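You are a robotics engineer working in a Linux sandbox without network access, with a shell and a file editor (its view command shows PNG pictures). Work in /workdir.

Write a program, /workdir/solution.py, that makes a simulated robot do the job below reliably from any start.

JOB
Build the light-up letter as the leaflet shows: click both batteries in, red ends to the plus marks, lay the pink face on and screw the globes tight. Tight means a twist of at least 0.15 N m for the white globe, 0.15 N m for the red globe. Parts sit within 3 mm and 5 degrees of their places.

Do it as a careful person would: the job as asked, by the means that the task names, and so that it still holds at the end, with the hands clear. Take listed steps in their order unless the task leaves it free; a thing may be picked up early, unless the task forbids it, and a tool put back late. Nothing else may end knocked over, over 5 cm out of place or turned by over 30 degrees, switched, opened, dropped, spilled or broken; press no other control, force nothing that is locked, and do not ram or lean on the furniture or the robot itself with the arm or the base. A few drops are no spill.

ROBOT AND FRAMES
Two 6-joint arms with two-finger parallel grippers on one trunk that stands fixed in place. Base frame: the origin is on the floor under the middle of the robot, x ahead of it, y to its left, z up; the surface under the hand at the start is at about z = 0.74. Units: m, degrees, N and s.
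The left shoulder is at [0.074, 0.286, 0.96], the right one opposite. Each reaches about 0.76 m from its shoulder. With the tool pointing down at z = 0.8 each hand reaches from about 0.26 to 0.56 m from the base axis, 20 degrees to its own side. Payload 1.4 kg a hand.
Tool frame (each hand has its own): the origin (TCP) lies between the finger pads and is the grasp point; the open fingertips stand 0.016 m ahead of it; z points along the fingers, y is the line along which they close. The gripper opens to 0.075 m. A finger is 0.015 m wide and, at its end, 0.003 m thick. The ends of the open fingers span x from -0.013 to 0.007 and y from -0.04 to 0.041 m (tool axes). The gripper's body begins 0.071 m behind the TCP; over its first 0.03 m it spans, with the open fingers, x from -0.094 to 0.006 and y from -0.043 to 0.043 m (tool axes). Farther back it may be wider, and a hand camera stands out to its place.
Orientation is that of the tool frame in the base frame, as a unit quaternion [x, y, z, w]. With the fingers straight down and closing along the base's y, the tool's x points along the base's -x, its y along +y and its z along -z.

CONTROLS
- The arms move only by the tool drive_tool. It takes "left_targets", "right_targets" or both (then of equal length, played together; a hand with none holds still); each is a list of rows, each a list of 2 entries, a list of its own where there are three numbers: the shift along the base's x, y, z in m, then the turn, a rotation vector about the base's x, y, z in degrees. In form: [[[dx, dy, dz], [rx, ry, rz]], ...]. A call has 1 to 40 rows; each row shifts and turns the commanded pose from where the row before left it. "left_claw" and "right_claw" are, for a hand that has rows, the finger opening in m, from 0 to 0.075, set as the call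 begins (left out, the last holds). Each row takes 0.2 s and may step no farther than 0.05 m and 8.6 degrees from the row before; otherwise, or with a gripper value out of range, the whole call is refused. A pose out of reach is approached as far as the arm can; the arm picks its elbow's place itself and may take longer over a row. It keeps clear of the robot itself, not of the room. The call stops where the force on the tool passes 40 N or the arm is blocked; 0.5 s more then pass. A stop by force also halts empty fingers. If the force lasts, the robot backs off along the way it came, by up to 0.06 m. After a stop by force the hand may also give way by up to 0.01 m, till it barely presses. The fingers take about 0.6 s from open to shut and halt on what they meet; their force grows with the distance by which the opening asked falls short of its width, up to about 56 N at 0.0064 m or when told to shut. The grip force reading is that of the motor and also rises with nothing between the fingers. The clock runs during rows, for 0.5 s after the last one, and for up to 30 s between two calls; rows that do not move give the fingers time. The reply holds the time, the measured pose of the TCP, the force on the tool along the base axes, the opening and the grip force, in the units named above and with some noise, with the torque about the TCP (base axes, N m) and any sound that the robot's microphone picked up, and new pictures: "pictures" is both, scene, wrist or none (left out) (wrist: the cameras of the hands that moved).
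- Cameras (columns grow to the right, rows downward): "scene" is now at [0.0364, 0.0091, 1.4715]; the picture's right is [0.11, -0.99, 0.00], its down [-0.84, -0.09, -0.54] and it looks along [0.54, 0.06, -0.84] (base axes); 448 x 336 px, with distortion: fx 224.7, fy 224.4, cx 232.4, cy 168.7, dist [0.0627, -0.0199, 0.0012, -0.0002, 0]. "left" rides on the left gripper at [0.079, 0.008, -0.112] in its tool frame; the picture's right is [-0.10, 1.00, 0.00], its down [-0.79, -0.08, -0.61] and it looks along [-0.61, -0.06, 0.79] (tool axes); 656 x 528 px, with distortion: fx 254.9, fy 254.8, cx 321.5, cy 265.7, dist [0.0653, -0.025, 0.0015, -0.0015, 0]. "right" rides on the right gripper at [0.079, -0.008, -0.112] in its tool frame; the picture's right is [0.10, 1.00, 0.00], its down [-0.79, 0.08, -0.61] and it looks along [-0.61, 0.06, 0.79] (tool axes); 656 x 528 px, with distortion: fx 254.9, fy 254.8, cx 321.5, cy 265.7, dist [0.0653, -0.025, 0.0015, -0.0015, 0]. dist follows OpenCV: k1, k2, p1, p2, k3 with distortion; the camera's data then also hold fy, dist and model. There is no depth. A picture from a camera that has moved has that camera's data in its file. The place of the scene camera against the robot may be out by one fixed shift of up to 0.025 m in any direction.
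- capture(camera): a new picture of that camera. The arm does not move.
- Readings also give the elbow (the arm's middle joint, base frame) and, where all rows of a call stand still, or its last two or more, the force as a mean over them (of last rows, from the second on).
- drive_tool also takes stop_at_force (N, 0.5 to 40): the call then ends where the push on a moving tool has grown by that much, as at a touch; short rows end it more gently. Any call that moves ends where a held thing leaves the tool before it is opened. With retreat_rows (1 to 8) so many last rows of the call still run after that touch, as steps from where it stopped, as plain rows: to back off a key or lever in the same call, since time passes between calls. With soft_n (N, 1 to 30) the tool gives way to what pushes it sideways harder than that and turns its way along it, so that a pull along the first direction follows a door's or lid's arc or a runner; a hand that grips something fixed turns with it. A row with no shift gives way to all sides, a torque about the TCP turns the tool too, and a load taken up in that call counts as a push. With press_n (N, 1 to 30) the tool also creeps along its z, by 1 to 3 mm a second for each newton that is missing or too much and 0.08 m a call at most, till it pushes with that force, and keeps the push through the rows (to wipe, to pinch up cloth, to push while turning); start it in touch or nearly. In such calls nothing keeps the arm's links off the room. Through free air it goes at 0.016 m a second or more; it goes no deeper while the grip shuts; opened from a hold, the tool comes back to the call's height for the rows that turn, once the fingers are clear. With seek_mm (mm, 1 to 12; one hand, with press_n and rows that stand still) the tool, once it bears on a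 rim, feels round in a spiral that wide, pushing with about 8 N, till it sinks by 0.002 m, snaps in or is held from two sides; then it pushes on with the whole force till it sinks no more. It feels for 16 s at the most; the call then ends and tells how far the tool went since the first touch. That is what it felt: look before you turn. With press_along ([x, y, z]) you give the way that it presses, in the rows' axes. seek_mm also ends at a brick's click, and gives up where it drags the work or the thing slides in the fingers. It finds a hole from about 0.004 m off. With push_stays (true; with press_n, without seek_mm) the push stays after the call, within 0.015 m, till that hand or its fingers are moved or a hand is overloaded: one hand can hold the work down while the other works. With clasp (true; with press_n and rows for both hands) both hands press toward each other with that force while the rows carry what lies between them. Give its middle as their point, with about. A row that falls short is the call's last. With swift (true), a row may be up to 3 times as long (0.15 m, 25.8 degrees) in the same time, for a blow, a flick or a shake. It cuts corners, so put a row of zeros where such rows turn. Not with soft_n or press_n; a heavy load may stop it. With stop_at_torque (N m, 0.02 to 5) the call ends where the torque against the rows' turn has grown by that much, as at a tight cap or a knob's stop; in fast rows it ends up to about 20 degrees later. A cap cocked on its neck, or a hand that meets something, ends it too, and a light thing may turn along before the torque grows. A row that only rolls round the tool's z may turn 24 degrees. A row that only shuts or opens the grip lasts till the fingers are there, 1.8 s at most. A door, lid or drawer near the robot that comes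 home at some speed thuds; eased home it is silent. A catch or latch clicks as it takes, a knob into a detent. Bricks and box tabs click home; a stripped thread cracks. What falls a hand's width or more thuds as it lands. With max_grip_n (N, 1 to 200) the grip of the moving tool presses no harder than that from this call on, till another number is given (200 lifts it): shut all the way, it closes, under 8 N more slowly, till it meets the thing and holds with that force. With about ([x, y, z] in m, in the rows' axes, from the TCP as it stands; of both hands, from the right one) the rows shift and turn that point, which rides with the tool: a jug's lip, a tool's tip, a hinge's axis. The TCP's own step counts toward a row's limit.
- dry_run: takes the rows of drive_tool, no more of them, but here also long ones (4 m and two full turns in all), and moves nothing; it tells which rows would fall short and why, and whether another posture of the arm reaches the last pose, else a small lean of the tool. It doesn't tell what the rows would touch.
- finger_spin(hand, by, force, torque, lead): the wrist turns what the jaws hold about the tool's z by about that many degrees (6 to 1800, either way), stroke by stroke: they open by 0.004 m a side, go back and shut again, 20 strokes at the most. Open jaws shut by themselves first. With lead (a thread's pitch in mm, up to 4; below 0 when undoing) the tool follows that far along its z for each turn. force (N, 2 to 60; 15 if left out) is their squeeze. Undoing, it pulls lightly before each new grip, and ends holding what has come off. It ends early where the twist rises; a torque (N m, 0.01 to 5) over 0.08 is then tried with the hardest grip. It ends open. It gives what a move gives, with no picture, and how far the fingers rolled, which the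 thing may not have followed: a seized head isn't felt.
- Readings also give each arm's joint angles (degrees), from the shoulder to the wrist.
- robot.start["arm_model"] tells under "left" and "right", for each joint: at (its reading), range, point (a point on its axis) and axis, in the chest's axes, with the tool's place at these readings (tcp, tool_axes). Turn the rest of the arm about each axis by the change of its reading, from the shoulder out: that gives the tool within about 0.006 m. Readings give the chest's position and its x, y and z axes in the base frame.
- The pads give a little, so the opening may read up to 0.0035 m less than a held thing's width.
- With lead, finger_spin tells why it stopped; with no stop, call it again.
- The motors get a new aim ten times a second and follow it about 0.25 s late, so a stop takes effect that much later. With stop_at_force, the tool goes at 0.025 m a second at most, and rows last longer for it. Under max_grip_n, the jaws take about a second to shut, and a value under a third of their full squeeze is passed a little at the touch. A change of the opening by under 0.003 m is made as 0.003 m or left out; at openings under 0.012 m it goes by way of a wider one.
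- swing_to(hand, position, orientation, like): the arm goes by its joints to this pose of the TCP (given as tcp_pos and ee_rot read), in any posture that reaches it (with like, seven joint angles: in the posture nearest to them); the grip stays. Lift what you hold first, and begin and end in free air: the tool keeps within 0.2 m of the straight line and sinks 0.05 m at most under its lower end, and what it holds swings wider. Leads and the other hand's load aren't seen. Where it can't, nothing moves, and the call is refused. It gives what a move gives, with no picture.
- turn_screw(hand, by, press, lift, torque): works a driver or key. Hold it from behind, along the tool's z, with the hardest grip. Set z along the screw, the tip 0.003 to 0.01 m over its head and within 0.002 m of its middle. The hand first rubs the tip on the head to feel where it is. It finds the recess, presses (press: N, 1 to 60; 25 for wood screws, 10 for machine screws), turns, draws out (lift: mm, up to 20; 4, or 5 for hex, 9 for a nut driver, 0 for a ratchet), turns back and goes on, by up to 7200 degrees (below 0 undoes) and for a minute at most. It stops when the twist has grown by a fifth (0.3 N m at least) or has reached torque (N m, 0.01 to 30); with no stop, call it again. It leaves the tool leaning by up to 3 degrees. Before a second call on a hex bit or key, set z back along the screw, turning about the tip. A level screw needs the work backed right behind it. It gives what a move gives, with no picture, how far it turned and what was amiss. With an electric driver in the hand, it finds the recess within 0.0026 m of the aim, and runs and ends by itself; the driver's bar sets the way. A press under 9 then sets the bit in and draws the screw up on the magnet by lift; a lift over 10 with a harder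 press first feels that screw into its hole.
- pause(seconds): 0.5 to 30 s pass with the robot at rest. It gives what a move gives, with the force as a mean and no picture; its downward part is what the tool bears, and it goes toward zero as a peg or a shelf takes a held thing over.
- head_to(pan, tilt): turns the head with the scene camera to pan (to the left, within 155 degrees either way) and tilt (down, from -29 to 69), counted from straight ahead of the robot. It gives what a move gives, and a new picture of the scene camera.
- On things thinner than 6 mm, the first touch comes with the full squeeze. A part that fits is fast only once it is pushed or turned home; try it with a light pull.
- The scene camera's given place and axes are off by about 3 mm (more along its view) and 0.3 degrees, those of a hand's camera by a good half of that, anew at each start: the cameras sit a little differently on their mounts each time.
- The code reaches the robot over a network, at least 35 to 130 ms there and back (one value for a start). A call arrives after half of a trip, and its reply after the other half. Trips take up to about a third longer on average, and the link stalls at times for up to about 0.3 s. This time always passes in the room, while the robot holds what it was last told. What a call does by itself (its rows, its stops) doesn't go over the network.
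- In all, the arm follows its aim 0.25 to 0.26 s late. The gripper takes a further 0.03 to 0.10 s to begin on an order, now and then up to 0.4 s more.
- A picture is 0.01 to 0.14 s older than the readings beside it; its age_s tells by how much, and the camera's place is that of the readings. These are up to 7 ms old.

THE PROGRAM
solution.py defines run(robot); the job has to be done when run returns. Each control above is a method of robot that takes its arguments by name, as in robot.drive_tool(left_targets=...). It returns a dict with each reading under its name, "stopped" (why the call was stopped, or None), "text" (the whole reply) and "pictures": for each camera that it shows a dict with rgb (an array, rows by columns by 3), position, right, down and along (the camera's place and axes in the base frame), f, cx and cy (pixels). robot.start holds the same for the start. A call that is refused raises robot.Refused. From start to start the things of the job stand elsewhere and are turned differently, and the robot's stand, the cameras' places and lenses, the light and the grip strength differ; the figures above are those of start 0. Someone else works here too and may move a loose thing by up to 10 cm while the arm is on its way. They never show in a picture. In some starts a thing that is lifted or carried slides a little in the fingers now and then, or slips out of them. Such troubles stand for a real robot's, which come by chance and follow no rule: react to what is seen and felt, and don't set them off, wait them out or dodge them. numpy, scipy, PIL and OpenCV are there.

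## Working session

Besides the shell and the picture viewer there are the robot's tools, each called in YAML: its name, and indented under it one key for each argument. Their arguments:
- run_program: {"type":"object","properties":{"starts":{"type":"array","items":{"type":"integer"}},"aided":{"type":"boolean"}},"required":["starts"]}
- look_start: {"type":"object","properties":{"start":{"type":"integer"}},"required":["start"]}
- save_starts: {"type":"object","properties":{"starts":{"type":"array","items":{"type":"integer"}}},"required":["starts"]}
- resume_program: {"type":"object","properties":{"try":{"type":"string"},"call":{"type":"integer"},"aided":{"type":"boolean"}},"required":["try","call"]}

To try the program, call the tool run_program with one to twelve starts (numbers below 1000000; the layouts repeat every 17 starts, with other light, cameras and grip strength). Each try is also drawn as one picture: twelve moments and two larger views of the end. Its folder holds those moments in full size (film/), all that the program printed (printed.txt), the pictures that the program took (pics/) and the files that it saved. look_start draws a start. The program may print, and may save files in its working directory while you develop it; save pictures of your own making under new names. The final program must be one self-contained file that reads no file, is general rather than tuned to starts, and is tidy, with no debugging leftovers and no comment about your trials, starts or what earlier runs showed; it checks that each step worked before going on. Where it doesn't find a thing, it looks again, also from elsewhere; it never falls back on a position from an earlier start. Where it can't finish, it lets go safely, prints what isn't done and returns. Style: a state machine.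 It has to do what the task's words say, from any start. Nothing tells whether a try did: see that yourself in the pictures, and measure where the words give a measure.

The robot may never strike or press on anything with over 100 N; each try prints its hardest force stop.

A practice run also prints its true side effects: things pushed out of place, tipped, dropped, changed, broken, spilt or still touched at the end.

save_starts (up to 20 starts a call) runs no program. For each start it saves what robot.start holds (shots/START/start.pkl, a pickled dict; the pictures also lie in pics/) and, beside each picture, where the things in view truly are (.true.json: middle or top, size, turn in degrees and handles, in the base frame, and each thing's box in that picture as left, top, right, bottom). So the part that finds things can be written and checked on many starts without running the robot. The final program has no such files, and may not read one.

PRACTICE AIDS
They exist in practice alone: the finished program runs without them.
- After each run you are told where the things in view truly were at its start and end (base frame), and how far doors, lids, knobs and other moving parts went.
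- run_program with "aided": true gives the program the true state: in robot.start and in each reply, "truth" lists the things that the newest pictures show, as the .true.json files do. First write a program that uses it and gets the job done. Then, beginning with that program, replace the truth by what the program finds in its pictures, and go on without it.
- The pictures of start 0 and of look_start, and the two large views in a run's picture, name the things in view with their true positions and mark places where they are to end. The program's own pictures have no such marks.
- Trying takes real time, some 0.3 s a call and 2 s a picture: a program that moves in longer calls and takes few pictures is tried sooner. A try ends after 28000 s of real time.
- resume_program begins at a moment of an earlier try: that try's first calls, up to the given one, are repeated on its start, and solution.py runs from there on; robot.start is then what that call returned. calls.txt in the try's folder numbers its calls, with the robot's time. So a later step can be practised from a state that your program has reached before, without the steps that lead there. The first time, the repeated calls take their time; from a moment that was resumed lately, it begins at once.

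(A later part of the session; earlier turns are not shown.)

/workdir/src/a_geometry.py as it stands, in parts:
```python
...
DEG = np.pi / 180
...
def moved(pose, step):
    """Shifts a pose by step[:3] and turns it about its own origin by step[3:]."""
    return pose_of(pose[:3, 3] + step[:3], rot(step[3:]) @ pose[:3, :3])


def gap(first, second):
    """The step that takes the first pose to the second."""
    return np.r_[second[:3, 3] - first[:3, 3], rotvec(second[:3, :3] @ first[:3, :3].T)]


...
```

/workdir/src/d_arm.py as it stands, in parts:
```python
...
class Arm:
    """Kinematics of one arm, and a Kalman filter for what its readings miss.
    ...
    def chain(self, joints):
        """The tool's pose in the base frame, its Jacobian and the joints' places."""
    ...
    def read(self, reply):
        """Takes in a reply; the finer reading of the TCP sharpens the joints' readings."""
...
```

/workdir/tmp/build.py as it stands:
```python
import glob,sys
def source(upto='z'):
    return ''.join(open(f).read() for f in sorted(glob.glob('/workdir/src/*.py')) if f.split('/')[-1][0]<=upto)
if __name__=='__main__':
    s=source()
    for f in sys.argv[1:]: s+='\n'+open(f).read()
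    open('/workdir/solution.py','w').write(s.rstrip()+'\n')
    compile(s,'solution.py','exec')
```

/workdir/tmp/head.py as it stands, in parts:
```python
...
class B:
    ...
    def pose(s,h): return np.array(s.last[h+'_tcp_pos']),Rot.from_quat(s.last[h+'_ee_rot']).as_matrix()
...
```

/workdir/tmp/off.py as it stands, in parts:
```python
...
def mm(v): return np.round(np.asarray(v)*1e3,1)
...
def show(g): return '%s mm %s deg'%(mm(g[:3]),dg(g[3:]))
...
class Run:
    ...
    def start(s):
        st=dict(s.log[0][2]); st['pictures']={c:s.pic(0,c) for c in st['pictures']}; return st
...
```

```bash
cd /workdir && cat runs/027_start1/printed.txt | tail -40; cat > tmp/t20.py <<'E'
exec(open('/workdir/tmp/off.py').read())
R=Run(27)
for name,kw,r,n in R.log[1:]:
    if n>=170:
        print(n,len(kw.get('left_targets',[])),{k:v for k,v in kw.items() if 'targets' not in k},r['time_s'],'tcp',mm(r['left_tcp_pos']),'q',r['left_joint angles'],'F',r['left_wrist_force'],'M',r['left_moment'],r['left_width'])
E
python3 tmp/t20.py
```

```text
Setback: a pose is out of reach
calls 208 pictures 20 time 528.7
170 0 {} 393.9 tcp [341.5 415.5 973.1] q [-19.8, 3.5, 0.0, 101.9, 61.2, 89.3, -20.7] F [-0.2, -0.3, 0.1] M [-0.02, 0.0, 0.01] 0.0681
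171 15 {'left_claw': 0.046} 397.6 tcp [490.9   5.4 886.4] q [35.4, 60.4, 0.0, 34.4, 69.3, 92.8, -1.2] F [-8.1, 6.1, -2.8] M [-0.08, -0.05, -0.03] 0.0459
172 1 {'pictures': 'wrist'} 398.4 tcp [489.9   6.3 885.7] q [35.3, 60.9, 0.0, 33.5, 70.2, 92.8, -1.3] F [-3.7, 3.4, -0.5] M [-0.02, 0.0, 0.0] 0.0459
173 11 {} 401.3 tcp [497.4  -1.1 856.4] q [35.5, 65.9, 0.0, 30.6, 68.5, 92.7, -1.3] F [-1.0, 1.9, -0.1] M [-0.01, -0.02, 0.0] 0.0459
174 9 {} 403.8 tcp [496.3   0.1 852.9] q [35.4, 67.1, 0.0, 28.9, 69.8, 92.4, -1.3] F [-4.6, 3.7, -0.7] M [-0.05, -0.05, 0.0] 0.0459
175 9 {} 406.2 tcp [492.1   0.7 847.1] q [35.5, 67.5, 0.0, 29.5, 70.0, 92.3, -1.2] F [4.4, -1.8, 0.9] M [0.05, 0.0, -0.01] 0.0459
176 9 {} 408.6 tcp [494.9  -2.1 855.4] q [35.6, 68.1, 0.0, 26.3, 71.5, 92.2, -1.2] F [-3.9, 2.5, -0.4] M [-0.01, -0.03, -0.01] 0.0459
177 9 {} 411.1 tcp [492.9  -0.3 846.8] q [35.5, 68.9, 0.0, 26.7, 71.5, 92.2, -1.1] F [3.1, -1.9, -0.4] M [0.04, 0.04, -0.02] 0.0459
178 1 {'pictures': 'wrist'} 411.9 tcp [492.9  -0.3 846.7] q [35.5, 68.9, 0.0, 26.7, 71.5, 92.2, -1.1] F [2.0, -1.1, 0.1] M [0.01, -0.02, -0.04] 0.0459
179 5 {} 413.6 tcp [497.7  -2.6 825.6] q [35.4, 68.2, 0.0, 33.0, 64.9, 92.2, -1.1] F [-7.8, 5.0, -0.1] M [-0.03, -0.05, 0.01] 0.0459
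180 25 {} 419.3 tcp [496.7  -5.6 822.7] q [34.1, 69.4, 0.0, 30.8, 76.0, 102.1, 87.3] F [3.7, -3.3, -0.3] M [-0.02, 0.05, -0.03] 0.0459
181 1 {'max_grip_n': 24, 'left_claw': 0.0} 420.9 tcp [494.9  -4.  822.7] q [34.1, 69.5, 0.0, 30.7, 76.6, 102.3, 87.3] F [1.3, -2.3, 0.6] M [-0.06, -0.06, -0.03] 0.0322
182 26 {'stop_at_torque': 0.22} 428.0 tcp [496.9  -2.6 822.9] q [37.1, 67.7, 0.0, 34.6, 74.1, 82.7, -89.2] F [-8.2, 5.7, -0.7] M [-0.07, -0.28, 0.04] 0.0322
183 1 {'max_grip_n': 200, 'left_claw': 0.046} 429.0 tcp [498.6  -3.7 825.6] q [37.1, 67.6, 0.0, 34.1, 74.3, 82.6, -89.5] F [-1.8, 0.3, -0.3] M [0.02, -0.05, 0.01] 0.0462
184 40 {} 437.7 tcp [497.5  -4.5 825.8] q [34.4, 70.2, 0.0, 28.7, 71.8, 100.4, 53.1] F [-7.2, 5.2, -0.4] M [-0.09, -0.08, -0.04] 0.0462
185 9 {} 440.1 tcp [498.3  -4.  825.4] q [33.9, 70.1, 0.0, 28.9, 77.2, 102.2, 87.0] F [2.7, -1.6, -0.8] M [0.04, 0.05, 0.0] 0.0462
186 1 {'max_grip_n': 24, 'left_claw': 0.0} 441.8 tcp [496.1  -2.4 820.5] q [34.0, 70.0, 0.0, 30.2, 76.8, 102.4, 87.1] F [-1.9, 1.5, 0.5] M [-0.01, 0.01, 0.0] 0.0326
187 26 {'stop_at_torque': 0.22} 447.6 tcp [498.4  -2.3 821.2] q [36.8, 69.3, 0.0, 31.8, 75.8, 82.2, -89.6] F [-4.5, 2.4, -0.6] M [0.05, -0.13, 0.05] 0.0322
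188 1 {'max_grip_n': 200, 'left_claw': 0.046} 448.6 tcp [498.5  -2.7 822. ] q [36.9, 68.7, 0.0, 32.6, 75.2, 82.2, -89.8] F [-0.7, 0.0, 0.0] M [0.07, -0.01, 0.02] 0.0462
189 40 {} 457.3 tcp [497.9  -5.2 821.9] q [34.4, 71.2, 0.0, 27.6, 72.1, 100.5, 53.0] F [4.7, -2.8, -0.9] M [-0.08, -0.03, -0.13] 0.0462
190 9 {} 460.0 tcp [499.6  -3.3 825.4] q [33.7, 70.5, 0.0, 28.1, 77.6, 102.2, 86.6] F [2.6, -1.9, 0.5] M [0.02, -0.01, -0.03] 0.0462
191 1 {'max_grip_n': 24, 'left_claw': 0.0} 461.7 tcp [498.4  -1.1 824.4] q [33.7, 70.4, 0.0, 28.4, 77.9, 102.4, 86.9] F [4.5, -4.0, 2.7] M [0.04, -0.01, 0.01] 0.0322
192 26 {'stop_at_torque': 0.22} 467.5 tcp [498.8  -2.7 824.7] q [36.9, 68.7, 0.0, 32.0, 75.7, 82.3, -89.6] F [-0.9, -0.4, 1.1] M [-0.07, -0.05, 0.09] 0.0322
193 1 {'max_grip_n': 200, 'left_claw': 0.046} 468.6 tcp [499.7  -2.9 823.6] q [36.7, 68.7, 0.0, 32.3, 75.4, 81.9, -90.1] F [0.7, -1.4, -0.2] M [0.0, 0.01, 0.05] 0.0462
194 40 {} 477.3 tcp [499.4  -1.6 820.9] q [34.1, 71.4, 0.0, 27.5, 71.5, 99.7, 46.9] F [7.7, -5.8, -0.7] M [0.03, 0.07, 0.0] 0.0462
195 11 {} 480.3 tcp [500.   -1.7 824.4] q [33.6, 70.8, 0.0, 27.8, 77.8, 102.2, 86.5] F [-7.5, 5.6, -0.1] M [-0.06, -0.08, -0.03] 0.0462
196 1 {'max_grip_n': 24, 'left_claw': 0.0} 481.9 tcp [499.   -1.  822.9] q [33.6, 71.5, 0.0, 26.6, 78.8, 102.3, 86.8] F [-3.9, 2.3, 0.0] M [-0.06, -0.07, -0.03] 0.0322
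197 26 {'stop_at_torque': 0.22} 487.8 tcp [499.1  -3.1 822.4] q [36.8, 70.3, 0.0, 29.4, 77.2, 81.9, -89.7] F [-8.7, 4.8, 0.4] M [-0.02, -0.25, 0.06] 0.0322
198 1 {'max_grip_n': 200, 'left_claw': 0.046} 488.9 tcp [503.1  -5.1 827.9] q [36.7, 70.3, 0.0, 28.1, 77.4, 81.9, -90.1] F [5.9, -4.9, 1.0] M [0.01, 0.1, 0.0] 0.0462
199 40 {} 497.8 tcp [498.8  -1.5 820.5] q [34.1, 72.4, 0.0, 25.5, 72.7, 99.8, 46.8] F [7.4, -4.9, -1.6] M [-0.03, 0.1, -0.05] 0.0462
200 11 {} 500.6 tcp [505.7  -4.3 826.1] q [33.5, 72.2, 0.0, 24.5, 78.5, 102.2, 86.5] F [4.6, -3.1, -0.8] M [0.02, -0.02, -0.06] 0.0462
201 1 {'max_grip_n': 24, 'left_claw': 0.0} 502.3 tcp [505.5  -4.2 823.1] q [33.5, 72.2, 0.0, 25.3, 77.8, 102.4, 86.1] F [-6.9, 3.5, -0.6] M [-0.05, 0.02, -0.02] 0.0322
202 26 {'stop_at_torque': 0.22} 508.4 tcp [504.3  -8.8 824. ] q [36.6, 71.4, 0.0, 26.8, 77.2, 80.9, -89.9] F [7.8, -6.3, -0.4] M [-0.02, 0.05, 0.06] 0.0322
203 1 {'max_grip_n': 200, 'left_claw': 0.046} 509.4 tcp [502.5  -5.5 822.4] q [36.5, 70.8, 0.0, 28.3, 76.9, 80.9, -89.9] F [1.9, -2.1, 0.0] M [-0.07, 0.04, 0.03] 0.0462
204 40 {} 518.1 tcp [503.5  -1.6 826.1] q [33.7, 73.2, 0.0, 22.6, 74.7, 100.2, 52.4] F [5.5, -4.1, -0.4] M [0.02, 0.08, -0.03] 0.0462
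205 9 {} 520.5 tcp [516.3  -9.7 821.2] q [33.3, 75.0, 0.0, 20.3, 77.5, 102.2, 85.1] F [-11.3, 8.7, -0.7] M [-0.48, -0.64, -0.06] 0.0462
206 1 {'max_grip_n': 24, 'left_claw': 0.0} 522.2 tcp [516.4  -9.4 819. ] q [33.4, 75.5, 0.0, 19.7, 77.8, 102.3, 85.6] F [-7.0, 4.3, 1.0] M [-0.47, -0.57, -0.07] 0.0322
207 26 {'stop_at_torque': 0.22} 527.7 tcp [512.1 -16.8 822.1] q [35.7, 72.2, 0.0, 26.1, 65.3, 86.0, -23.7] F [-7.1, 5.3, -1.8] M [-0.02, 0.02, -0.03] 0.0322
208 1 {'max_grip_n': 200, 'left_claw': 0.046} 528.7 tcp [512.6 -17.5 827.3] q [35.7, 72.1, 0.0, 25.2, 66.0, 86.1, -23.8] F [-2.4, 1.8, -0.1] M [-0.07, 0.0, 0.01] 0.0462
```

View /workdir/runs/027_start1/film.png

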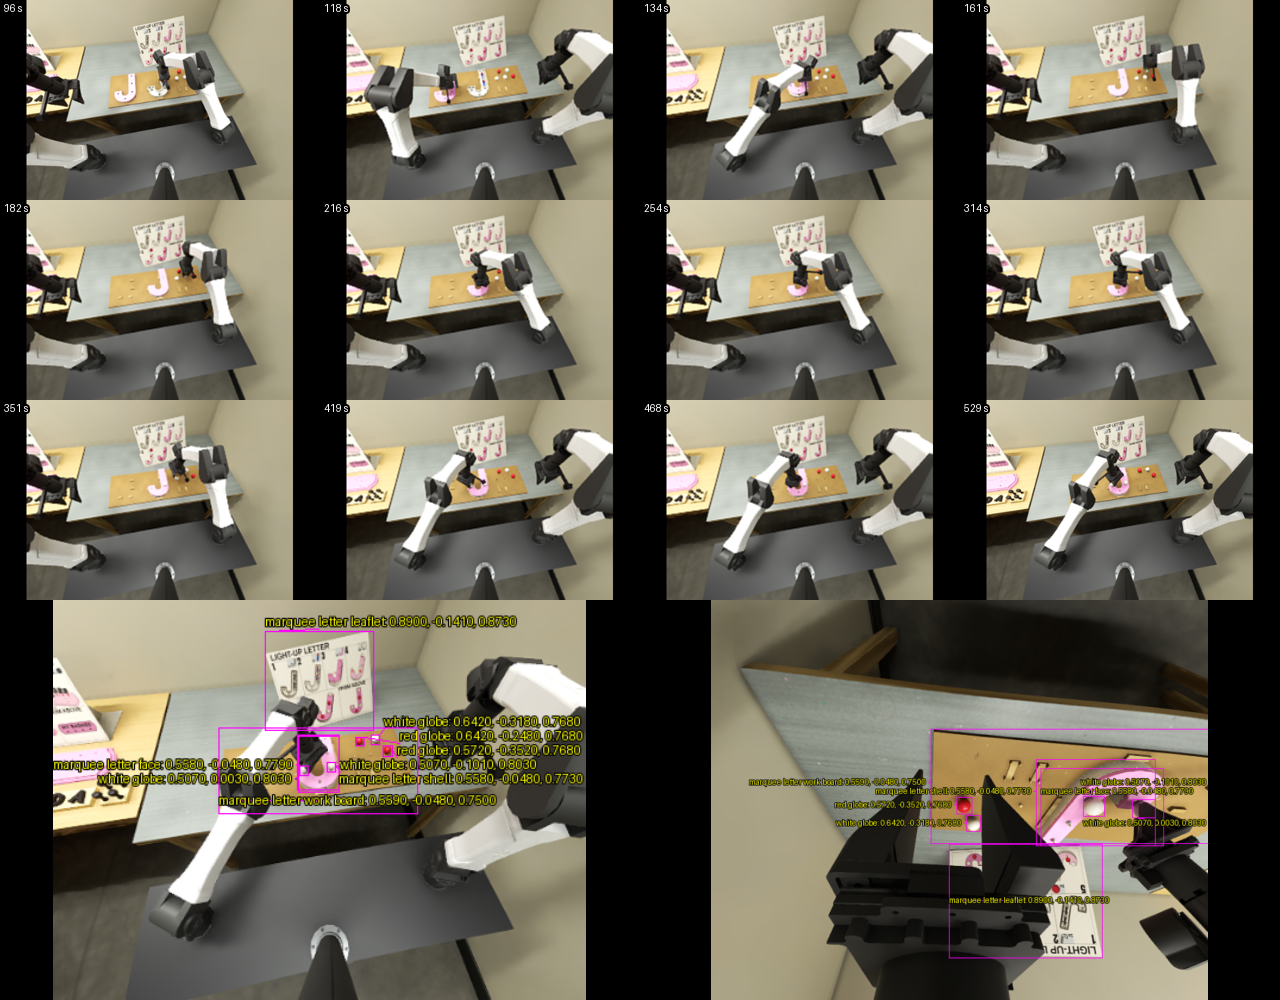

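```bash
cd /workdir && cat > tmp/t20.py <<'E'
exec(open('/workdir/tmp/off.py').read())
R=Run(27); st=Run(24).start()
for side,lo,hi in(('right',100,137),('left',170,208)):
  a=Arm(st,side); pose=None
  for name,kw,r,n in R.log[1:]:
    if side+'_targets' not in kw or not lo<=n<=hi: continue
    a.read(r)
    if pose is None: pose=a.chain(a.joints)[0]; continue
    for s,t in kw[side+'_targets']: pose=moved(pose,np.r_[s,np.array(t)*DEG])
    print(n,len(kw[side+'_targets']),'cmd',mm(pose[:3,3]),'meas-cmd',show(gap(pose,a.chain(a.joints)[0])),'F',a.force)
print(R.calls[184][2]['text']); print(R.calls[184][1]['left_targets'][:3])
E
python3 tmp/t20.py; tail -5 runs/027_start1/calls.txt | cut -c1-300
```

```text
101 9 cmd [494.4 -92.7 828.2] meas-cmd [ 0.6 -0.1  1.7] mm [ 0.1 -0.  -0.1] deg F [-1.1 -0.7 -0.2]
102 1 cmd [494.4 -92.7 828.2] meas-cmd [ 0.6 -0.1  1.8] mm [ 0.1 -0.  -0.1] deg F [-0.95 -0.4  -0.28]
103 7 cmd [488.8 -95.9 799. ] meas-cmd [ 5.3  4.  13.4] mm [ 1.  -1.5 -0.1] deg F [-8.3 -3.3  2.5]
104 20 cmd [485.8 -97.4 795.9] meas-cmd [ 7.2  4.8 15.8] mm [ 0.9 -2.5  0.6] deg F [-0.7 -0.3  6.6]
105 2 cmd [492.1 -92.5 811. ] meas-cmd [0.7 1.  2.4] mm [ 0.  -0.2  0.1] deg F [9.  3.2 0.8]
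106 1 cmd [492.1 -92.5 811. ] meas-cmd [0.3 1.  2. ] mm [ 0.  -0.2  0.1] deg F [ 0.82  0.43 -0.01]
107 40 cmd [495.1 -92.1 814.5] meas-cmd [ 0.8 -1.3 -0.6] mm [ 0.2  0.3 -0.3] deg F [-5.6 -2.7 -1.1]
108 3 cmd [495.  -91.9 814.4] meas-cmd [ 0.1  0.4 -0.4] mm [ 0.   0.3 -0.4] deg F [-1.8 -1.   0.2]
109 1 cmd [495.  -91.9 814.4] meas-cmd [ 0.5  0.4 -0.8] mm [ 0.1  0.2 -0.1] deg F [ 1.64  0.6  -0.39]
110 26 cmd [492.4 -91.7 814.9] meas-cmd [-0.5  2.4 -1.8] mm [-0.1  0.2  0.5] deg F [-7.1 -2.8 -0.5]
111 1 cmd [492.4 -91.7 814.9] meas-cmd [ 0.2  1.6 -1.6] mm [-0.   0.2  0.2] deg F [ 2.7   1.41 -0.33]
112 40 cmd [494.8 -92.4 813.4] meas-cmd [ 1.1 -1.  -1. ] mm [ 0.1 -0.1 -0.4] deg F [ 7.9  4.4 -0.7]
113 9 cmd [494.8 -91.7 813.3] meas-cmd [1.5 0.7 1. ] mm [ 0.1  0.2 -0.2] deg F [-8.7 -4.3 -1.1]
114 1 cmd [494.8 -91.7 813.3] meas-cmd [1.6 0.2 0.6] mm [ 0.2  0.1 -0.2] deg F [ 2.17  1.09 -0.05]
115 26 cmd [492.3 -91.6 813.9] meas-cmd [-0.4  2.8 -0.5] mm [0.2 0.5 0.6] deg F [-2.  -1.7 -0.8]
116 1 cmd [492.3 -91.6 813.9] meas-cmd [-0.1  1.9 -1.8] mm [0.  0.3 0.2] deg F [ 2.33  1.11 -0.17]
117 40 cmd [494.7 -92.4 812.4] meas-cmd [ 1.1 -1.2 -0.5] mm [-0.1  0.1 -0.5] deg F [-7.  -3.5 -0.9]
118 9 cmd [494.8 -91.7 812.3] meas-cmd [3.3 0.3 3.2] mm [ 0.  -0.1 -0.4] deg F [-5.5 -1.9 -0.7]
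119 1 cmd [494.8 -91.7 812.3] meas-cmd [ 2.7 -1.   2.5] mm [ 0.1  0.1 -0.4] deg F [0.9  0.26 0.28]
120 26 cmd [492.2 -91.6 812.8] meas-cmd [0.6 3.  1.3] mm [0.2 0.2 0.5] deg F [-3.2 -0.7 -0.3]
121 1 cmd [492.2 -91.6 812.8] meas-cmd [ 0.6  2.4 -0.2] mm [-0.1  0.1  0.5] deg F [ 2.92  1.67 -0.36]
122 40 cmd [494.7 -92.4 811.4] meas-cmd [2.8 0.4 0.6] mm [-0.1 -0.2 -0.7] deg F [ 2.1  1.4 -0.7]
123 9 cmd [494.7 -91.7 811.2] meas-cmd [ 1.1 -0.  -2.1] mm [ 0.   0.3 -0.4] deg F [-7.1 -2.6 -0.1]
124 1 cmd [494.7 -91.7 811.2] meas-cmd [1.3 2.2 0.2] mm [0.2 0.2 0.1] deg F [-2.84 -1.29 -0.33]
125 26 cmd [492.2 -91.6 811.8] meas-cmd [ 0.4  1.7 -1.7] mm [-0.1  0.2  0.1] deg F [-5.4 -2.4 -0.4]
126 1 cmd [492.2 -91.6 811.8] meas-cmd [ 0.6  1.7 -1.9] mm [0.  0.1 0.1] deg F [ 2.54  1.76 -0.34]
127 40 cmd [494.7 -92.4 810.3] meas-cmd [ 3.5 -0.5 -0.5] mm [-0.  -0.2 -0.5] deg F [-5.3 -2.7 -0.4]
128 9 cmd [494.7 -91.7 810.2] meas-cmd [3.9 0.8 0.5] mm [ 0.3 -0.  -0.2] deg F [-1.4 -0.2 -0.5]
129 1 cmd [494.7 -91.7 810.2] meas-cmd [ 1.8 -0.1 -1.1] mm [ 0.3  0.5 -0.3] deg F [-1.5  -1.16 -0.09]
130 26 cmd [492.2 -91.6 810.7] meas-cmd [ 1.   2.9 -1.4] mm [0.2 0.  0.4] deg F [ 6.3  4.2 -0.3]
131 1 cmd [492.2 -91.6 810.7] meas-cmd [ 0.4  3.6 -1.8] mm [0.1 0.1 0.6] deg F [ 0.02 -0.15  0.08]
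132 40 cmd [494.7 -92.4 809.3] meas-cmd [2.9 0.4 0.7] mm [ 0.  -0.3 -0.4] deg F [-0.7  0.4  0.3]
133 9 cmd [494.7 -91.7 809.2] meas-cmd [2.3 0.7 1.4] mm [ 0.2  0.4 -0.4] deg F [-2.4 -1.7 -0.3]
134 1 cmd [494.7 -91.7 809.2] meas-cmd [1.9 1.  2. ] mm [ 0.3  0.5 -0.3] deg F [-0.89 -0.47 -0.18]
135 26 cmd [492.2 -91.6 809.7] meas-cmd [ 2.1 -1.4  0.5] mm [ 1.1 -1.  68.1] deg F [-6.8 -2.4  0.6]
136 1 cmd [492.2 -91.6 809.7] meas-cmd [ 3.1 -1.3  1.7] mm [ 1.  -1.1 68.2] deg F [-3.7  -1.84 -0.14]
137 7 cmd [493.3 -90.2 844.3] meas-cmd [ 2.5 -2.8 -4.5] mm [ 0.3 -0.8 68. ] deg F [-5.5 -2.7 -2.1]
172 1 cmd [490.9   5.3 886.4] meas-cmd [-0.9  1.  -0.7] mm [ 0.3  0.4 -0.1] deg F [-6.79  4.63 -1.71]
173 11 cmd [498.9  -2.  858.1] meas-cmd [-1.5  0.9 -1.7] mm [ 0.5  0.7 -0.3] deg F [-1.   1.9 -0.1]
174 9 cmd [495.7  -1.7 853.9] meas-cmd [ 0.5  1.8 -1. ] mm [ 0.4  0.5 -0.2] deg F [-4.6  3.7 -0.7]
175 9 cmd [494.6  -2.6 853.6] meas-cmd [-2.5  3.4 -6.5] mm [ 0.9  1.3 -0.2] deg F [ 4.4 -1.8  0.9]
176 9 cmd [495.   -3.5 855. ] meas-cmd [-0.1  1.4  0.4] mm [ 0.4  0.7 -0.3] deg F [-3.9  2.5 -0.4]
177 9 cmd [494.7  -3.6 854.1] meas-cmd [-1.8  3.4 -7.2] mm [ 0.9  1.5 -0.2] deg F [ 3.1 -1.9 -0.4]
178 1 cmd [494.7  -3.6 854.1] meas-cmd [-1.8  3.4 -7.3] mm [ 0.9  1.5 -0.2] deg F [ 2.6  -1.75  0.11]
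179 5 cmd [499.3  -7.5 828.6] meas-cmd [-1.6  4.9 -3. ] mm [ 1.   1.4 -0.2] deg F [-7.8  5.  -0.1]
180 25 cmd [497.6  -6.3 826.1] meas-cmd [-0.9  0.7 -3.4] mm [-1.1  0.7 -0.6] deg F [ 3.7 -3.3 -0.3]
181 1 cmd [497.6  -6.3 826.1] meas-cmd [-2.6  2.3 -3.5] mm [-0.6  1.1 -0.6] deg F [ 1.34 -0.77  0.05]
182 26 cmd [498.8  -6.6 827.2] meas-cmd [-1.8  4.  -4.4] mm [ 1.8 -0.7  0.2] deg F [-8.2  5.7 -0.7]
183 1 cmd [498.8  -6.6 827.2] meas-cmd [-0.3  2.9 -1.6] mm [ 1.5 -1.  -0. ] deg F [-3.65  2.43 -0.17]
184 40 cmd [497.6  -5.3 825.1] meas-cmd [-0.1  0.7  0.8] mm [-0.5  1.2 -0.7] deg F [-7.2  5.2 -0.4]
185 9 cmd [497.5  -5.6 824.9] meas-cmd [0.8 1.6 0.5] mm [-1.1  0.6 -0.5] deg F [ 2.7 -1.6 -0.8]
186 1 cmd [497.5  -5.6 824.9] meas-cmd [-1.5  3.2 -4.4] mm [-0.5  1.1 -0.5] deg F [ 0.26 -0.28  0.08]
187 26 cmd [499.   -6.4 826. ] meas-cmd [-0.5  4.1 -4.9] mm [ 1.6 -0.1  0.1] deg F [-4.5  2.4 -0.6]
188 1 cmd [499.   -6.4 826. ] meas-cmd [-0.4  3.6 -4. ] mm [ 1.5 -0.4 -0.2] deg F [-0.62  0.44 -0.75]
189 40 cmd [497.7  -5.2 824. ] meas-cmd [ 0.2  0.  -2. ] mm [-0.3  1.3 -0.8] deg F [ 4.7 -2.8 -0.9]
190 9 cmd [497.6  -5.5 823.8] meas-cmd [1.9 2.3 1.6] mm [-1.1  0.6 -0.8] deg F [ 2.6 -1.9  0.5]
191 1 cmd [497.6  -5.5 823.8] meas-cmd [0.7 4.5 0.7] mm [-0.7  0.9 -0.4] deg F [ 0.57 -0.62  0.87]
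192 26 cmd [499.   -6.4 825. ] meas-cmd [-0.2  3.6 -0.2] mm [ 1.5 -0.5  0. ] deg F [-0.9 -0.4  1.1]
193 1 cmd [499.   -6.4 825. ] meas-cmd [ 0.6  3.5 -1.3] mm [ 1.1 -0.4 -0.3] deg F [ 0.71 -0.79  0.1 ]
194 40 cmd [497.8  -5.2 823. ] meas-cmd [ 1.5  3.6 -2.1] mm [-0.1  1.6 -0.7] deg F [ 7.7 -5.8 -0.7]
195 11 cmd [497.7  -5.5 822.8] meas-cmd [2.3 3.8 1.6] mm [-1.   0.8 -0.7] deg F [-7.5  5.6 -0.1]
196 1 cmd [497.7  -5.5 822.8] meas-cmd [1.3 4.6 0.2] mm [-0.6  1.2 -0.4] deg F [-2.94  1.99 -0.24]
197 26 cmd [499.1  -6.4 823.9] meas-cmd [ 0.   3.2 -1.6] mm [ 1.4  0.1 -0. ] deg F [-8.7  4.8  0.4]
198 1 cmd [499.1  -6.4 823.9] meas-cmd [4.  1.3 4. ] mm [ 0.8 -0.8 -0.3] deg F [-1.18  0.28 -0.52]
199 40 cmd [497.8  -5.2 822. ] meas-cmd [ 1.   3.7 -1.5] mm [ 0.1  1.8 -0.9] deg F [ 7.4 -4.9 -1.6]
200 11 cmd [497.7  -5.6 821.8] meas-cmd [7.9 1.3 4.4] mm [-1.6 -0.2 -0.6] deg F [ 4.6 -3.1 -0.8]
201 1 cmd [497.7  -5.6 821.8] meas-cmd [7.8 1.4 1.4] mm [-1.3 -0.2 -1. ] deg F [-1.84  1.02 -0.1 ]
202 26 cmd [499.1  -6.4 822.9] meas-cmd [ 5.2 -2.4  1.1] mm [-0.3 -0.5 -0.1] deg F [ 7.8 -6.3 -0.4]
203 1 cmd [499.1  -6.4 822.9] meas-cmd [ 3.4  0.8 -0.5] mm [ 0.1 -0.   0.1] deg F [ 4.18 -3.2   0.13]
204 40 cmd [497.9  -5.3 820.9] meas-cmd [5.6 3.7 5.2] mm [-0.6  1.2 -0.8] deg F [ 5.5 -4.1 -0.4]
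205 9 cmd [497.8  -5.6 820.8] meas-cmd [18.6 -4.1  0.4] mm [-2.6 -2.  -1.9] deg F [-11.3   8.7  -0.7]
206 1 cmd [497.8  -5.6 820.8] meas-cmd [18.7 -3.9 -1.7] mm [-2.5 -1.9 -1.4] deg F [-8.76  5.95 -0.67]
207 26 cmd [499.2  -6.5 821.9] meas-cmd [ 12.9 -10.4   0.2] mm [-7.7  1.4 66.4] deg F [-7.1  5.3 -1.8]
208 1 cmd [499.2  -6.5 821.9] meas-cmd [ 13.4 -11.    5.3] mm [-8.   1.1 66.2] deg F [-3.97  2.98 -0.55]
time_s: 437.7
left_tcp_pos: [0.4975, -0.0045, 0.8258]
left_ee_rot: [-0.169, 0.978, 0.01, 0.12]
left_wrist_force: [-7.2, 5.2, -0.4]
left_moment: [-0.09, -0.08, -0.04]
left_width: 0.0462
left_gripper_force: 0.0
left_joint angles: [34.4, 70.2, 0.0, 28.7, 71.8, 100.4, 53.1]
left_elbow: [0.2819, 0.1489, 1.049]
right_tcp_pos: [0.3312, -0.3966, 0.9674]
right_ee_rot: [-0.016, 0.996, 0.01, 0.084]
right_wrist_force: [0.3, -1.0, -0.5]
right_moment: [-0.03, -0.01, 0.03]
right_width: 0.0462
right_gripper_force: 0.2
right_joint angles: [-19.0, 4.4, 0.0, 101.9, 65.0, 85.7, -20.5]
right_elbow: [0.0979, -0.3131, 1.223]
left joints allow a turn about the tool's z of: [10.0, -60.0]
chest position: [-0.0, -0.0001, 0.9601]
chest axes: [[1.0, 0.0, 0.0], [0.0, 1.0, 0.0], [0.0, 0.0, 1.0]]
head pan, tilt: [-9.9, 62.2]
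[[[0.00011936703400172721, 0.0001495698261175793, -0.0011001375788859402], [0.006571915516419415, 0.009892431979688551, 0.15628707506312256]], [[-9.921314602534537e-06, 5.921370707259732e-05, 5.814440565687917e-06], [-0.2708221989271665, 0.021813818086481987, 3.762516665341657]], [[-1.2543775144258085e-05, 6.107504446740963e-05, 2.072215167903124e-06], [-0.27093128926029925, 0.02196771938911818, 3.762361863410003]]]
204 518.1 s drive_tool
205 520.5 s drive_tool
206 522.2 s drive_tool
207 527.7 s drive_tool
208 528.7 s drive_tool
```

```bash
cd /workdir && cat > tmp/t20.py <<'E'
exec(open('/workdir/tmp/off.py').read())
R=Run(27); st=Run(24).start()
print(st['arm_model']['left']['range'])
for side,lo,hi in(('right',100,134),('left',170,206)):
  a=Arm(st,side); pose=None; e4=np.zeros(3); e5=np.zeros(3); er=np.zeros(3)
  for name,kw,r,n in R.log[1:]:
    if side+'_targets' not in kw or not lo<=n<=hi: continue
    a.read(r)
    if pose is None: pose=a.chain(a.joints)[0]; continue
    for s,t in kw[side+'_targets']:
        pose=moved(pose,np.r_[s,np.array(t)*DEG]); e4+=np.round(s,4)-s; e5+=np.round(s,5)-s; er+=np.round(t,1)-t
    print(n,len(kw[side+'_targets']),'meas-cmd',show(gap(pose,a.chain(a.joints)[0])),'e4',mm(e4),'e5',mm(e5),er.round(1), [l for l in r['text'].split('\n') if 'allow' in l])
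print(R.calls[205][2]['text']); print(np.array(R.calls[205][1]['left_targets']).reshape(-1,6)*[1e3,1e3,1e3,1,1,1])
E
python3 tmp/t20.py; ls runs/027_start1/film
```

```text
[[-148.0, 173.0], [-88.0, 118.0], [0.0, 0.0], [2.0, 175.0], [-88.0, 88.0], [2.0, 178.0], [-118.0, 118.0]]
101 9 meas-cmd [ 0.6 -0.1  1.7] mm [ 0.1 -0.  -0.1] deg e4 [-0.  -0.3  0. ] e5 [ 0. -0. -0.] [0.1 0.  0. ] ["right joints allow a turn about the tool's z of: [140.0, -90.0]"]
102 1 meas-cmd [ 0.6 -0.1  1.8] mm [ 0.1 -0.  -0.1] deg e4 [-0.  -0.3  0. ] e5 [ 0. -0. -0.] [0.1 0.  0. ] ["right joints allow a turn about the tool's z of: [140.0, -90.0]"]
103 7 meas-cmd [ 5.3  4.  13.4] mm [ 1.  -1.5 -0.1] deg e4 [-0.2 -0.1  0.1] e5 [ 0. -0.  0.] [ 0.1  0.1 -0.1] ["right joints allow a turn about the tool's z of: [140.0, -90.0]"]
104 20 meas-cmd [ 7.2  4.8 15.8] mm [ 0.9 -2.5  0.6] deg e4 [-0.6 -0.2 -0.2] e5 [ 0. -0.  0.] [ 0.8  0.8 -0. ] ["right joints allow a turn about the tool's z of: [50.0, -180.0]"]
105 2 meas-cmd [0.7 1.  2.4] mm [ 0.  -0.2  0.1] deg e4 [-0.6 -0.1 -0.2] e5 [ 0. -0.  0.] [ 0.8  0.8 -0.1] ["right joints allow a turn about the tool's z of: [50.0, -180.0]"]
106 1 meas-cmd [0.3 1.  2. ] mm [ 0.  -0.2  0.1] deg e4 [-0.6 -0.1 -0.2] e5 [ 0. -0.  0.] [ 0.8  0.8 -0.1] ["right joints allow a turn about the tool's z of: [50.0, -180.0]"]
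107 40 meas-cmd [ 0.8 -1.3 -0.6] mm [ 0.2  0.3 -0.3] deg e4 [-0.1 -0.2  0.4] e5 [ 0.1  0.  -0. ] [-0.9  0.   0.5] ["right joints allow a turn about the tool's z of: [200.0, -30.0]"]
108 3 meas-cmd [ 0.1  0.4 -0.4] mm [ 0.   0.3 -0.4] deg e4 [-0.  -0.1  0.4] e5 [ 0.1  0.  -0. ] [-1.   0.2  0.4] ["right joints allow a turn about the tool's z of: [80.0, -20.0]"]
109 1 meas-cmd [ 0.5  0.4 -0.8] mm [ 0.1  0.2 -0.1] deg e4 [-0.  -0.1  0.4] e5 [ 0.1  0.  -0. ] [-1.   0.2  0.4] ["right joints allow a turn about the tool's z of: [80.0, -20.0]"]
110 26 meas-cmd [-0.5  2.4 -1.8] mm [-0.1  0.2  0.5] deg e4 [-0.1  0.1 -0.1] e5 [0. 0. 0.] [-1.3  0.1  0.4] ["right joints allow a turn about the tool's z of: [30.0, -210.0]"]
111 1 meas-cmd [ 0.2  1.6 -1.6] mm [-0.   0.2  0.2] deg e4 [-0.1  0.1 -0.1] e5 [0. 0. 0.] [-1.3  0.1  0.4] ["right joints allow a turn about the tool's z of: [30.0, -210.0]"]
112 40 meas-cmd [ 1.1 -1.  -1. ] mm [ 0.1 -0.1 -0.4] deg e4 [ 0.4 -0.1  0.3] e5 [ 0.  0. -0.] [-3.1 -1.5  0.1] ["right joints allow a turn about the tool's z of: [180.0, -60.0]"]
113 9 meas-cmd [1.5 0.7 1. ] mm [ 0.1  0.2 -0.2] deg e4 [0.4 0.1 0.4] e5 [ 0.  0. -0.] [-3.5 -1.  -0.2] ["right joints allow a turn about the tool's z of: [70.0, -20.0]"]
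114 1 meas-cmd [1.6 0.2 0.6] mm [ 0.2  0.1 -0.2] deg e4 [0.4 0.1 0.4] e5 [ 0.  0. -0.] [-3.5 -1.  -0.2] ["right joints allow a turn about the tool's z of: [70.0, -20.0]"]
115 26 meas-cmd [-0.4  2.8 -0.5] mm [0.2 0.5 0.6] deg e4 [ 0.3  0.3 -0.1] e5 [0. 0. 0.] [-3.8 -1.1 -0.3] ["right joints allow a turn about the tool's z of: [30.0, -210.0]"]
116 1 meas-cmd [-0.1  1.9 -1.8] mm [0.  0.3 0.2] deg e4 [ 0.3  0.3 -0.1] e5 [0. 0. 0.] [-3.8 -1.1 -0.3] ["right joints allow a turn about the tool's z of: [30.0, -210.0]"]
117 40 meas-cmd [ 1.1 -1.2 -0.5] mm [-0.1  0.1 -0.5] deg e4 [0.7 0.1 0.4] e5 [ 0.  0. -0.] [-5.6 -2.6 -0.4] ["right joints allow a turn about the tool's z of: [180.0, -60.0]"]
118 9 meas-cmd [3.3 0.3 3.2] mm [ 0.  -0.1 -0.4] deg e4 [0.7 0.3 0.5] e5 [-0.  0. -0.] [-6.  -2.1 -0.7] ["right joints allow a turn about the tool's z of: [70.0, -20.0]"]
119 1 meas-cmd [ 2.7 -1.   2.5] mm [ 0.1  0.1 -0.4] deg e4 [0.7 0.3 0.5] e5 [-0.  0. -0.] [-6.  -2.1 -0.7] ["right joints allow a turn about the tool's z of: [70.0, -20.0]"]
120 26 meas-cmd [0.6 3.  1.3] mm [0.2 0.2 0.5] deg e4 [ 0.6  0.5 -0.1] e5 [-0.  0.  0.] [-6.3 -2.2 -0.8] ["right joints allow a turn about the tool's z of: [30.0, -210.0]"]
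121 1 meas-cmd [ 0.6  2.4 -0.2] mm [-0.1  0.1  0.5] deg e4 [ 0.6  0.5 -0.1] e5 [-0.  0.  0.] [-6.3 -2.2 -0.8] ["right joints allow a turn about the tool's z of: [30.0, -210.0]"]
122 40 meas-cmd [2.8 0.4 0.6] mm [-0.1 -0.2 -0.7] deg e4 [1.1 0.3 0.4] e5 [ 0.   0.1 -0. ] [-8.1 -3.5 -2.3] ["right joints allow a turn about the tool's z of: [180.0, -60.0]"]
123 9 meas-cmd [ 1.1 -0.  -2.1] mm [ 0.   0.3 -0.4] deg e4 [1.  0.5 0.5] e5 [-0.   0.1 -0. ] [-8.5 -3.1 -2.5] ["right joints allow a turn about the tool's z of: [70.0, -20.0]"]
124 1 meas-cmd [1.3 2.2 0.2] mm [0.2 0.2 0.1] deg e4 [1.  0.5 0.5] e5 [-0.   0.1 -0. ] [-8.5 -3.1 -2.5] ["right joints allow a turn about the tool's z of: [70.0, -20.0]"]
125 26 meas-cmd [ 0.4  1.7 -1.7] mm [-0.1  0.2  0.1] deg e4 [ 1.   0.7 -0. ] e5 [-0.   0.1  0. ] [-8.8 -3.1 -2.6] ["right joints allow a turn about the tool's z of: [30.0, -210.0]"]
126 1 meas-cmd [ 0.6  1.7 -1.9] mm [0.  0.1 0.1] deg e4 [ 1.   0.7 -0. ] e5 [-0.   0.1  0. ] [-8.8 -3.1 -2.6] ["right joints allow a turn about the tool's z of: [30.0, -210.0]"]
127 40 meas-cmd [ 3.5 -0.5 -0.5] mm [-0.  -0.2 -0.5] deg e4 [1.4 0.5 0.4] e5 [-0.   0.1 -0. ] [-10.5  -4.4  -2.6] ["right joints allow a turn about the tool's z of: [180.0, -60.0]"]
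128 9 meas-cmd [3.9 0.8 0.5] mm [ 0.3 -0.  -0.2] deg e4 [1.4 0.7 0.6] e5 [-0.   0.1 -0. ] [-10.9  -4.   -2.9] ["right joints allow a turn about the tool's z of: [70.0, -20.0]"]
129 1 meas-cmd [ 1.8 -0.1 -1.1] mm [ 0.3  0.5 -0.3] deg e4 [1.4 0.7 0.6] e5 [-0.   0.1 -0. ] [-10.9  -4.   -2.9] ["right joints allow a turn about the tool's z of: [70.0, -20.0]"]
130 26 meas-cmd [ 1.   2.9 -1.4] mm [0.2 0.  0.4] deg e4 [1.3 0.9 0. ] e5 [-0.   0.1  0. ] [-11.2  -4.   -3. ] ["right joints allow a turn about the tool's z of: [30.0, -210.0]"]
131 1 meas-cmd [ 0.4  3.6 -1.8] mm [0.1 0.1 0.6] deg e4 [1.3 0.9 0. ] e5 [-0.   0.1  0. ] [-11.2  -4.   -3. ] ["right joints allow a turn about the tool's z of: [30.0, -210.0]"]
132 40 meas-cmd [2.9 0.4 0.7] mm [ 0.  -0.3 -0.4] deg e4 [1.7 0.7 0.5] e5 [-0.   0.1 -0. ] [-12.9  -5.2  -4.4] ["right joints allow a turn about the tool's z of: [180.0, -60.0]"]
133 9 meas-cmd [2.3 0.7 1.4] mm [ 0.2  0.4 -0.4] deg e4 [1.7 0.9 0.6] e5 [-0.   0.1 -0. ] [-13.2  -4.8  -4.6] ["right joints allow a turn about the tool's z of: [70.0, -20.0]"]
134 1 meas-cmd [1.9 1.  2. ] mm [ 0.3  0.5 -0.3] deg e4 [1.7 0.9 0.6] e5 [-0.   0.1 -0. ] [-13.2  -4.8  -4.6] ["right joints allow a turn about the tool's z of: [70.0, -20.0]"]
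172 1 meas-cmd [-0.9  1.  -0.7] mm [ 0.3  0.4 -0.1] deg e4 [0. 0. 0.] e5 [0. 0. 0.] [0. 0. 0.] ["left joints allow a turn about the tool's z of: [120.0, -120.0]"]
173 11 meas-cmd [-1.5  0.9 -1.7] mm [ 0.5  0.7 -0.3] deg e4 [ 0.4  0.  -0. ] e5 [ 0.  0. -0.] [ 0.  0. -0.] ["left joints allow a turn about the tool's z of: [120.0, -120.0]"]
174 9 meas-cmd [ 0.5  1.8 -1. ] mm [ 0.4  0.5 -0.2] deg e4 [0.4 0.1 0. ] e5 [-0. -0.  0.] [ 0.1 -0.   0. ] ["left joints allow a turn about the tool's z of: [120.0, -120.0]"]
175 9 meas-cmd [-2.5  3.4 -6.5] mm [ 0.9  1.3 -0.2] deg e4 [ 0.3  0.2 -0. ] e5 [-0. -0.  0.] [ 0.1 -0.1  0.1] ["left joints allow a turn about the tool's z of: [120.0, -120.0]"]
176 9 meas-cmd [-0.1  1.4  0.4] mm [ 0.4  0.7 -0.3] deg e4 [ 0.4  0.2 -0. ] e5 [-0. -0.  0.] [ 0.1 -0.   0.1] ["left joints allow a turn about the tool's z of: [120.0, -120.0]"]
177 9 meas-cmd [-1.8  3.4 -7.2] mm [ 0.9  1.5 -0.2] deg e4 [0.4 0.1 0.1] e5 [-0. -0.  0.] [ 0.1 -0.   0.2] ["left joints allow a turn about the tool's z of: [120.0, -120.0]"]
178 1 meas-cmd [-1.8  3.4 -7.3] mm [ 0.9  1.5 -0.2] deg e4 [0.4 0.1 0.1] e5 [-0. -0.  0.] [ 0.1 -0.   0.2] ["left joints allow a turn about the tool's z of: [120.0, -120.0]"]
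179 5 meas-cmd [-1.6  4.9 -3. ] mm [ 1.   1.4 -0.2] deg e4 [0.3 0.1 0. ] e5 [-0. -0.  0.] [ 0.3 -0.1  0.1] ["left joints allow a turn about the tool's z of: [120.0, -120.0]"]
180 25 meas-cmd [-0.9  0.7 -3.4] mm [-1.1  0.7 -0.6] deg e4 [0.6 0.4 0.7] e5 [-0. -0.  0.] [-0.6 -0.7 -0.4] ["left joints allow a turn about the tool's z of: [0.0, -30.0]"]
181 1 meas-cmd [-2.6  2.3 -3.5] mm [-0.6  1.1 -0.6] deg e4 [0.6 0.4 0.7] e5 [-0. -0.  0.] [-0.6 -0.7 -0.4] ["left joints allow a turn about the tool's z of: [0.0, -30.0]"]
182 26 meas-cmd [-1.8  4.  -4.4] mm [ 1.8 -0.7  0.2] deg e4 [0.7 0.4 1. ] e5 [-0.1 -0.   0. ] [-0.9  0.3 -0.3] ["left joints allow a turn about the tool's z of: [20.0, -10.0]"]
183 1 meas-cmd [-0.3  2.9 -1.6] mm [ 1.5 -1.  -0. ] deg e4 [0.7 0.4 1. ] e5 [-0.1 -0.   0. ] [-0.9  0.3 -0.3] ["left joints allow a turn about the tool's z of: [20.0, -10.0]"]
184 40 meas-cmd [-0.1  0.7  0.8] mm [-0.5  1.2 -0.7] deg e4 [2.  0.6 2. ] e5 [-0.1  0.  -0. ] [-2.3 -0.5 -0.4] ["left joints allow a turn about the tool's z of: [10.0, -60.0]"]
185 9 meas-cmd [0.8 1.6 0.5] mm [-1.1  0.6 -0.5] deg e4 [2.1 0.9 2.1] e5 [-0.1  0.  -0. ] [-2.6 -0.6 -0.5] ["left joints allow a turn about the tool's z of: [0.0, -30.0]"]
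186 1 meas-cmd [-1.5  3.2 -4.4] mm [-0.5  1.1 -0.5] deg e4 [2.1 0.9 2.1] e5 [-0.1  0.  -0. ] [-2.6 -0.6 -0.5] ["left joints allow a turn about the tool's z of: [0.0, -30.0]"]
187 26 meas-cmd [-0.5  4.1 -4.9] mm [ 1.6 -0.1  0.1] deg e4 [2.1 1.  2.3] e5 [-0.1  0.  -0. ] [-2.8  0.2 -0.4] ["left joints allow a turn about the tool's z of: [20.0, -10.0]"]
188 1 meas-cmd [-0.4  3.6 -4. ] mm [ 1.5 -0.4 -0.2] deg e4 [2.1 1.  2.3] e5 [-0.1  0.  -0. ] [-2.8  0.2 -0.4] ["left joints allow a turn about the tool's z of: [20.0, -10.0]"]
189 40 meas-cmd [ 0.2  0.  -2. ] mm [-0.3  1.3 -0.8] deg e4 [3.5 1.2 3.4] e5 [-0.1  0.  -0. ] [-4.2 -0.5 -0.5] ["left joints allow a turn about the tool's z of: [0.0, -60.0]"]
190 9 meas-cmd [1.9 2.3 1.6] mm [-1.1  0.6 -0.8] deg e4 [3.6 1.6 3.5] e5 [-0.1  0.  -0. ] [-4.5 -0.7 -0.6] ["left joints allow a turn about the tool's z of: [0.0, -30.0]"]
191 1 meas-cmd [0.7 4.5 0.7] mm [-0.7  0.9 -0.4] deg e4 [3.6 1.6 3.5] e5 [-0.1  0.  -0. ] [-4.5 -0.7 -0.6] ["left joints allow a turn about the tool's z of: [0.0, -30.0]"]
192 26 meas-cmd [-0.2  3.6 -0.2] mm [ 1.5 -0.5  0. ] deg e4 [3.7 1.6 3.8] e5 [-0.1  0.1 -0.1] [-4.7  0.2 -0.5] ["left joints allow a turn about the tool's z of: [20.0, -10.0]"]
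193 1 meas-cmd [ 0.6  3.5 -1.3] mm [ 1.1 -0.4 -0.3] deg e4 [3.7 1.6 3.8] e5 [-0.1  0.1 -0.1] [-4.7  0.2 -0.5] ["left joints allow a turn about the tool's z of: [20.0, -10.0]"]
194 40 meas-cmd [ 1.5  3.6 -2.1] mm [-0.1  1.6 -0.7] deg e4 [5.  1.6 4.8] e5 [-0.2  0.1 -0.1] [-5.5 -0.5 -0.5] ["left joints allow a turn about the tool's z of: [0.0, -70.0]"]
195 11 meas-cmd [2.3 3.8 1.6] mm [-1.   0.8 -0.7] deg e4 [5.2 2.  5. ] e5 [-0.2  0.1 -0.1] [-5.6 -0.7 -0.1] ["left joints allow a turn about the tool's z of: [0.0, -30.0]"]
196 1 meas-cmd [1.3 4.6 0.2] mm [-0.6  1.2 -0.4] deg e4 [5.2 2.  5. ] e5 [-0.2  0.1 -0.1] [-5.6 -0.7 -0.1] ["left joints allow a turn about the tool's z of: [0.0, -30.0]"]
197 26 meas-cmd [ 0.   3.2 -1.6] mm [ 1.4  0.1 -0. ] deg e4 [5.2 2.  5.2] e5 [-0.2  0.1 -0.1] [-5.8  0.2  0. ] ["left joints allow a turn about the tool's z of: [20.0, 0.0]"]
198 1 meas-cmd [4.  1.3 4. ] mm [ 0.8 -0.8 -0.3] deg e4 [5.2 2.  5.2] e5 [-0.2  0.1 -0.1] [-5.8  0.2  0. ] ["left joints allow a turn about the tool's z of: [20.0, 0.0]"]
199 40 meas-cmd [ 1.   3.7 -1.5] mm [ 0.1  1.8 -0.9] deg e4 [6.6 2.  6.2] e5 [-0.2  0.1 -0.1] [-6.5 -0.5  0. ] ["left joints allow a turn about the tool's z of: [0.0, -70.0]"]
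200 11 meas-cmd [7.9 1.3 4.4] mm [-1.6 -0.2 -0.6] deg e4 [6.7 2.4 6.4] e5 [-0.2  0.1 -0.1] [-6.6 -0.7  0.4] ["left joints allow a turn about the tool's z of: [0.0, -30.0]"]
201 1 meas-cmd [7.8 1.4 1.4] mm [-1.3 -0.2 -1. ] deg e4 [6.7 2.4 6.4] e5 [-0.2  0.1 -0.1] [-6.6 -0.7  0.4] ["left joints allow a turn about the tool's z of: [0.0, -30.0]"]
202 26 meas-cmd [ 5.2 -2.4  1.1] mm [-0.3 -0.5 -0.1] deg e4 [6.8 2.4 6.6] e5 [-0.2  0.2 -0.1] [-6.8  0.2  0.5] ["left joints allow a turn about the tool's z of: [20.0, 0.0]"]
203 1 meas-cmd [ 3.4  0.8 -0.5] mm [ 0.1 -0.   0.1] deg e4 [6.8 2.4 6.6] e5 [-0.2  0.2 -0.1] [-6.8  0.2  0.5] ["left joints allow a turn about the tool's z of: [20.0, 0.0]"]
204 40 meas-cmd [5.6 3.7 5.2] mm [-0.6  1.2 -0.8] deg e4 [8.1 2.5 7.6] e5 [-0.2  0.2 -0.1] [-8.2 -0.5  0.3] ["left joints allow a turn about the tool's z of: [0.0, -60.0]"]
205 9 meas-cmd [18.6 -4.1  0.4] mm [-2.6 -2.  -1.9] deg e4 [8.2 2.8 7.8] e5 [-0.2  0.2 -0.1] [-8.5 -0.6  0.2] ["left joints allow a turn about the tool's z of: [0.0, -30.0]"]
206 1 meas-cmd [18.7 -3.9 -1.7] mm [-2.5 -1.9 -1.4] deg e4 [8.2 2.8 7.8] e5 [-0.2  0.2 -0.1] [-8.5 -0.6  0.2] ["left joints allow a turn about the tool's z of: [0.0, -30.0]"]
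time_s: 520.5
left_tcp_pos: [0.5163, -0.0097, 0.8212]
left_ee_rot: [-0.44, 0.89, 0.001, 0.123]
left_wrist_force: [-11.3, 8.7, -0.7]
left_moment: [-0.48, -0.64, -0.06]
left_width: 0.0462
left_gripper_force: 1.9
left_joint angles: [33.3, 75.0, 0.0, 20.3, 77.5, 102.2, 85.1]
left_elbow: [0.2901, 0.1492, 1.0281]
right_tcp_pos: [0.3315, -0.3964, 0.9677]
right_ee_rot: [-0.016, 0.996, 0.01, 0.084]
right_wrist_force: [0.0, -0.6, 0.6]
right_moment: [-0.03, -0.04, 0.0]
right_width: 0.0462
right_gripper_force: 0.2
right_joint angles: [-19.0, 4.4, 0.0, 101.8, 65.1, 85.6, -20.5]
right_elbow: [0.0979, -0.3131, 1.223]
left joints allow a turn about the tool's z of: [0.0, -30.0]
chest position: [-0.0001, -0.0001, 0.9601]
chest axes: [[1.0, 0.0, 0.0001], [0.0, 1.0, 0.0], [-0.0001, 0.0, 1.0]]
head pan, tilt: [-9.9, 62.2]
[[-0.0159 -0.0236 -0.0264 -0.2591  0.0131  3.7128]
 [-0.0128 -0.0256 -0.0248 -0.2594  0.0128  3.7119]
 [-0.0133 -0.0299 -0.0231 -0.2597  0.0126  3.7111]
 [-0.0103 -0.0317 -0.0213 -0.26    0.0124  3.7104]
 [-0.0107 -0.0363 -0.0193 -0.2604  0.0123  3.7097]
 [-0.0077 -0.0379 -0.0173 -0.2608  0.0121  3.7092]
 [-0.0079 -0.0427 -0.0151 -0.2613  0.0121  3.7087]
 [-0.0049 -0.044  -0.0128 -0.2617  0.012   3.7084]
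 [-0.0047 -0.0488 -0.0105 -0.2622  0.012   3.7081]]
00_96s.png
01_118s.png
02_134s.png
03_161s.png
04_182s.png
05_216s.png
06_254s.png
07_314s.png
08_351s.png
09_419s.png
10_468s.png
11_529s.png
```

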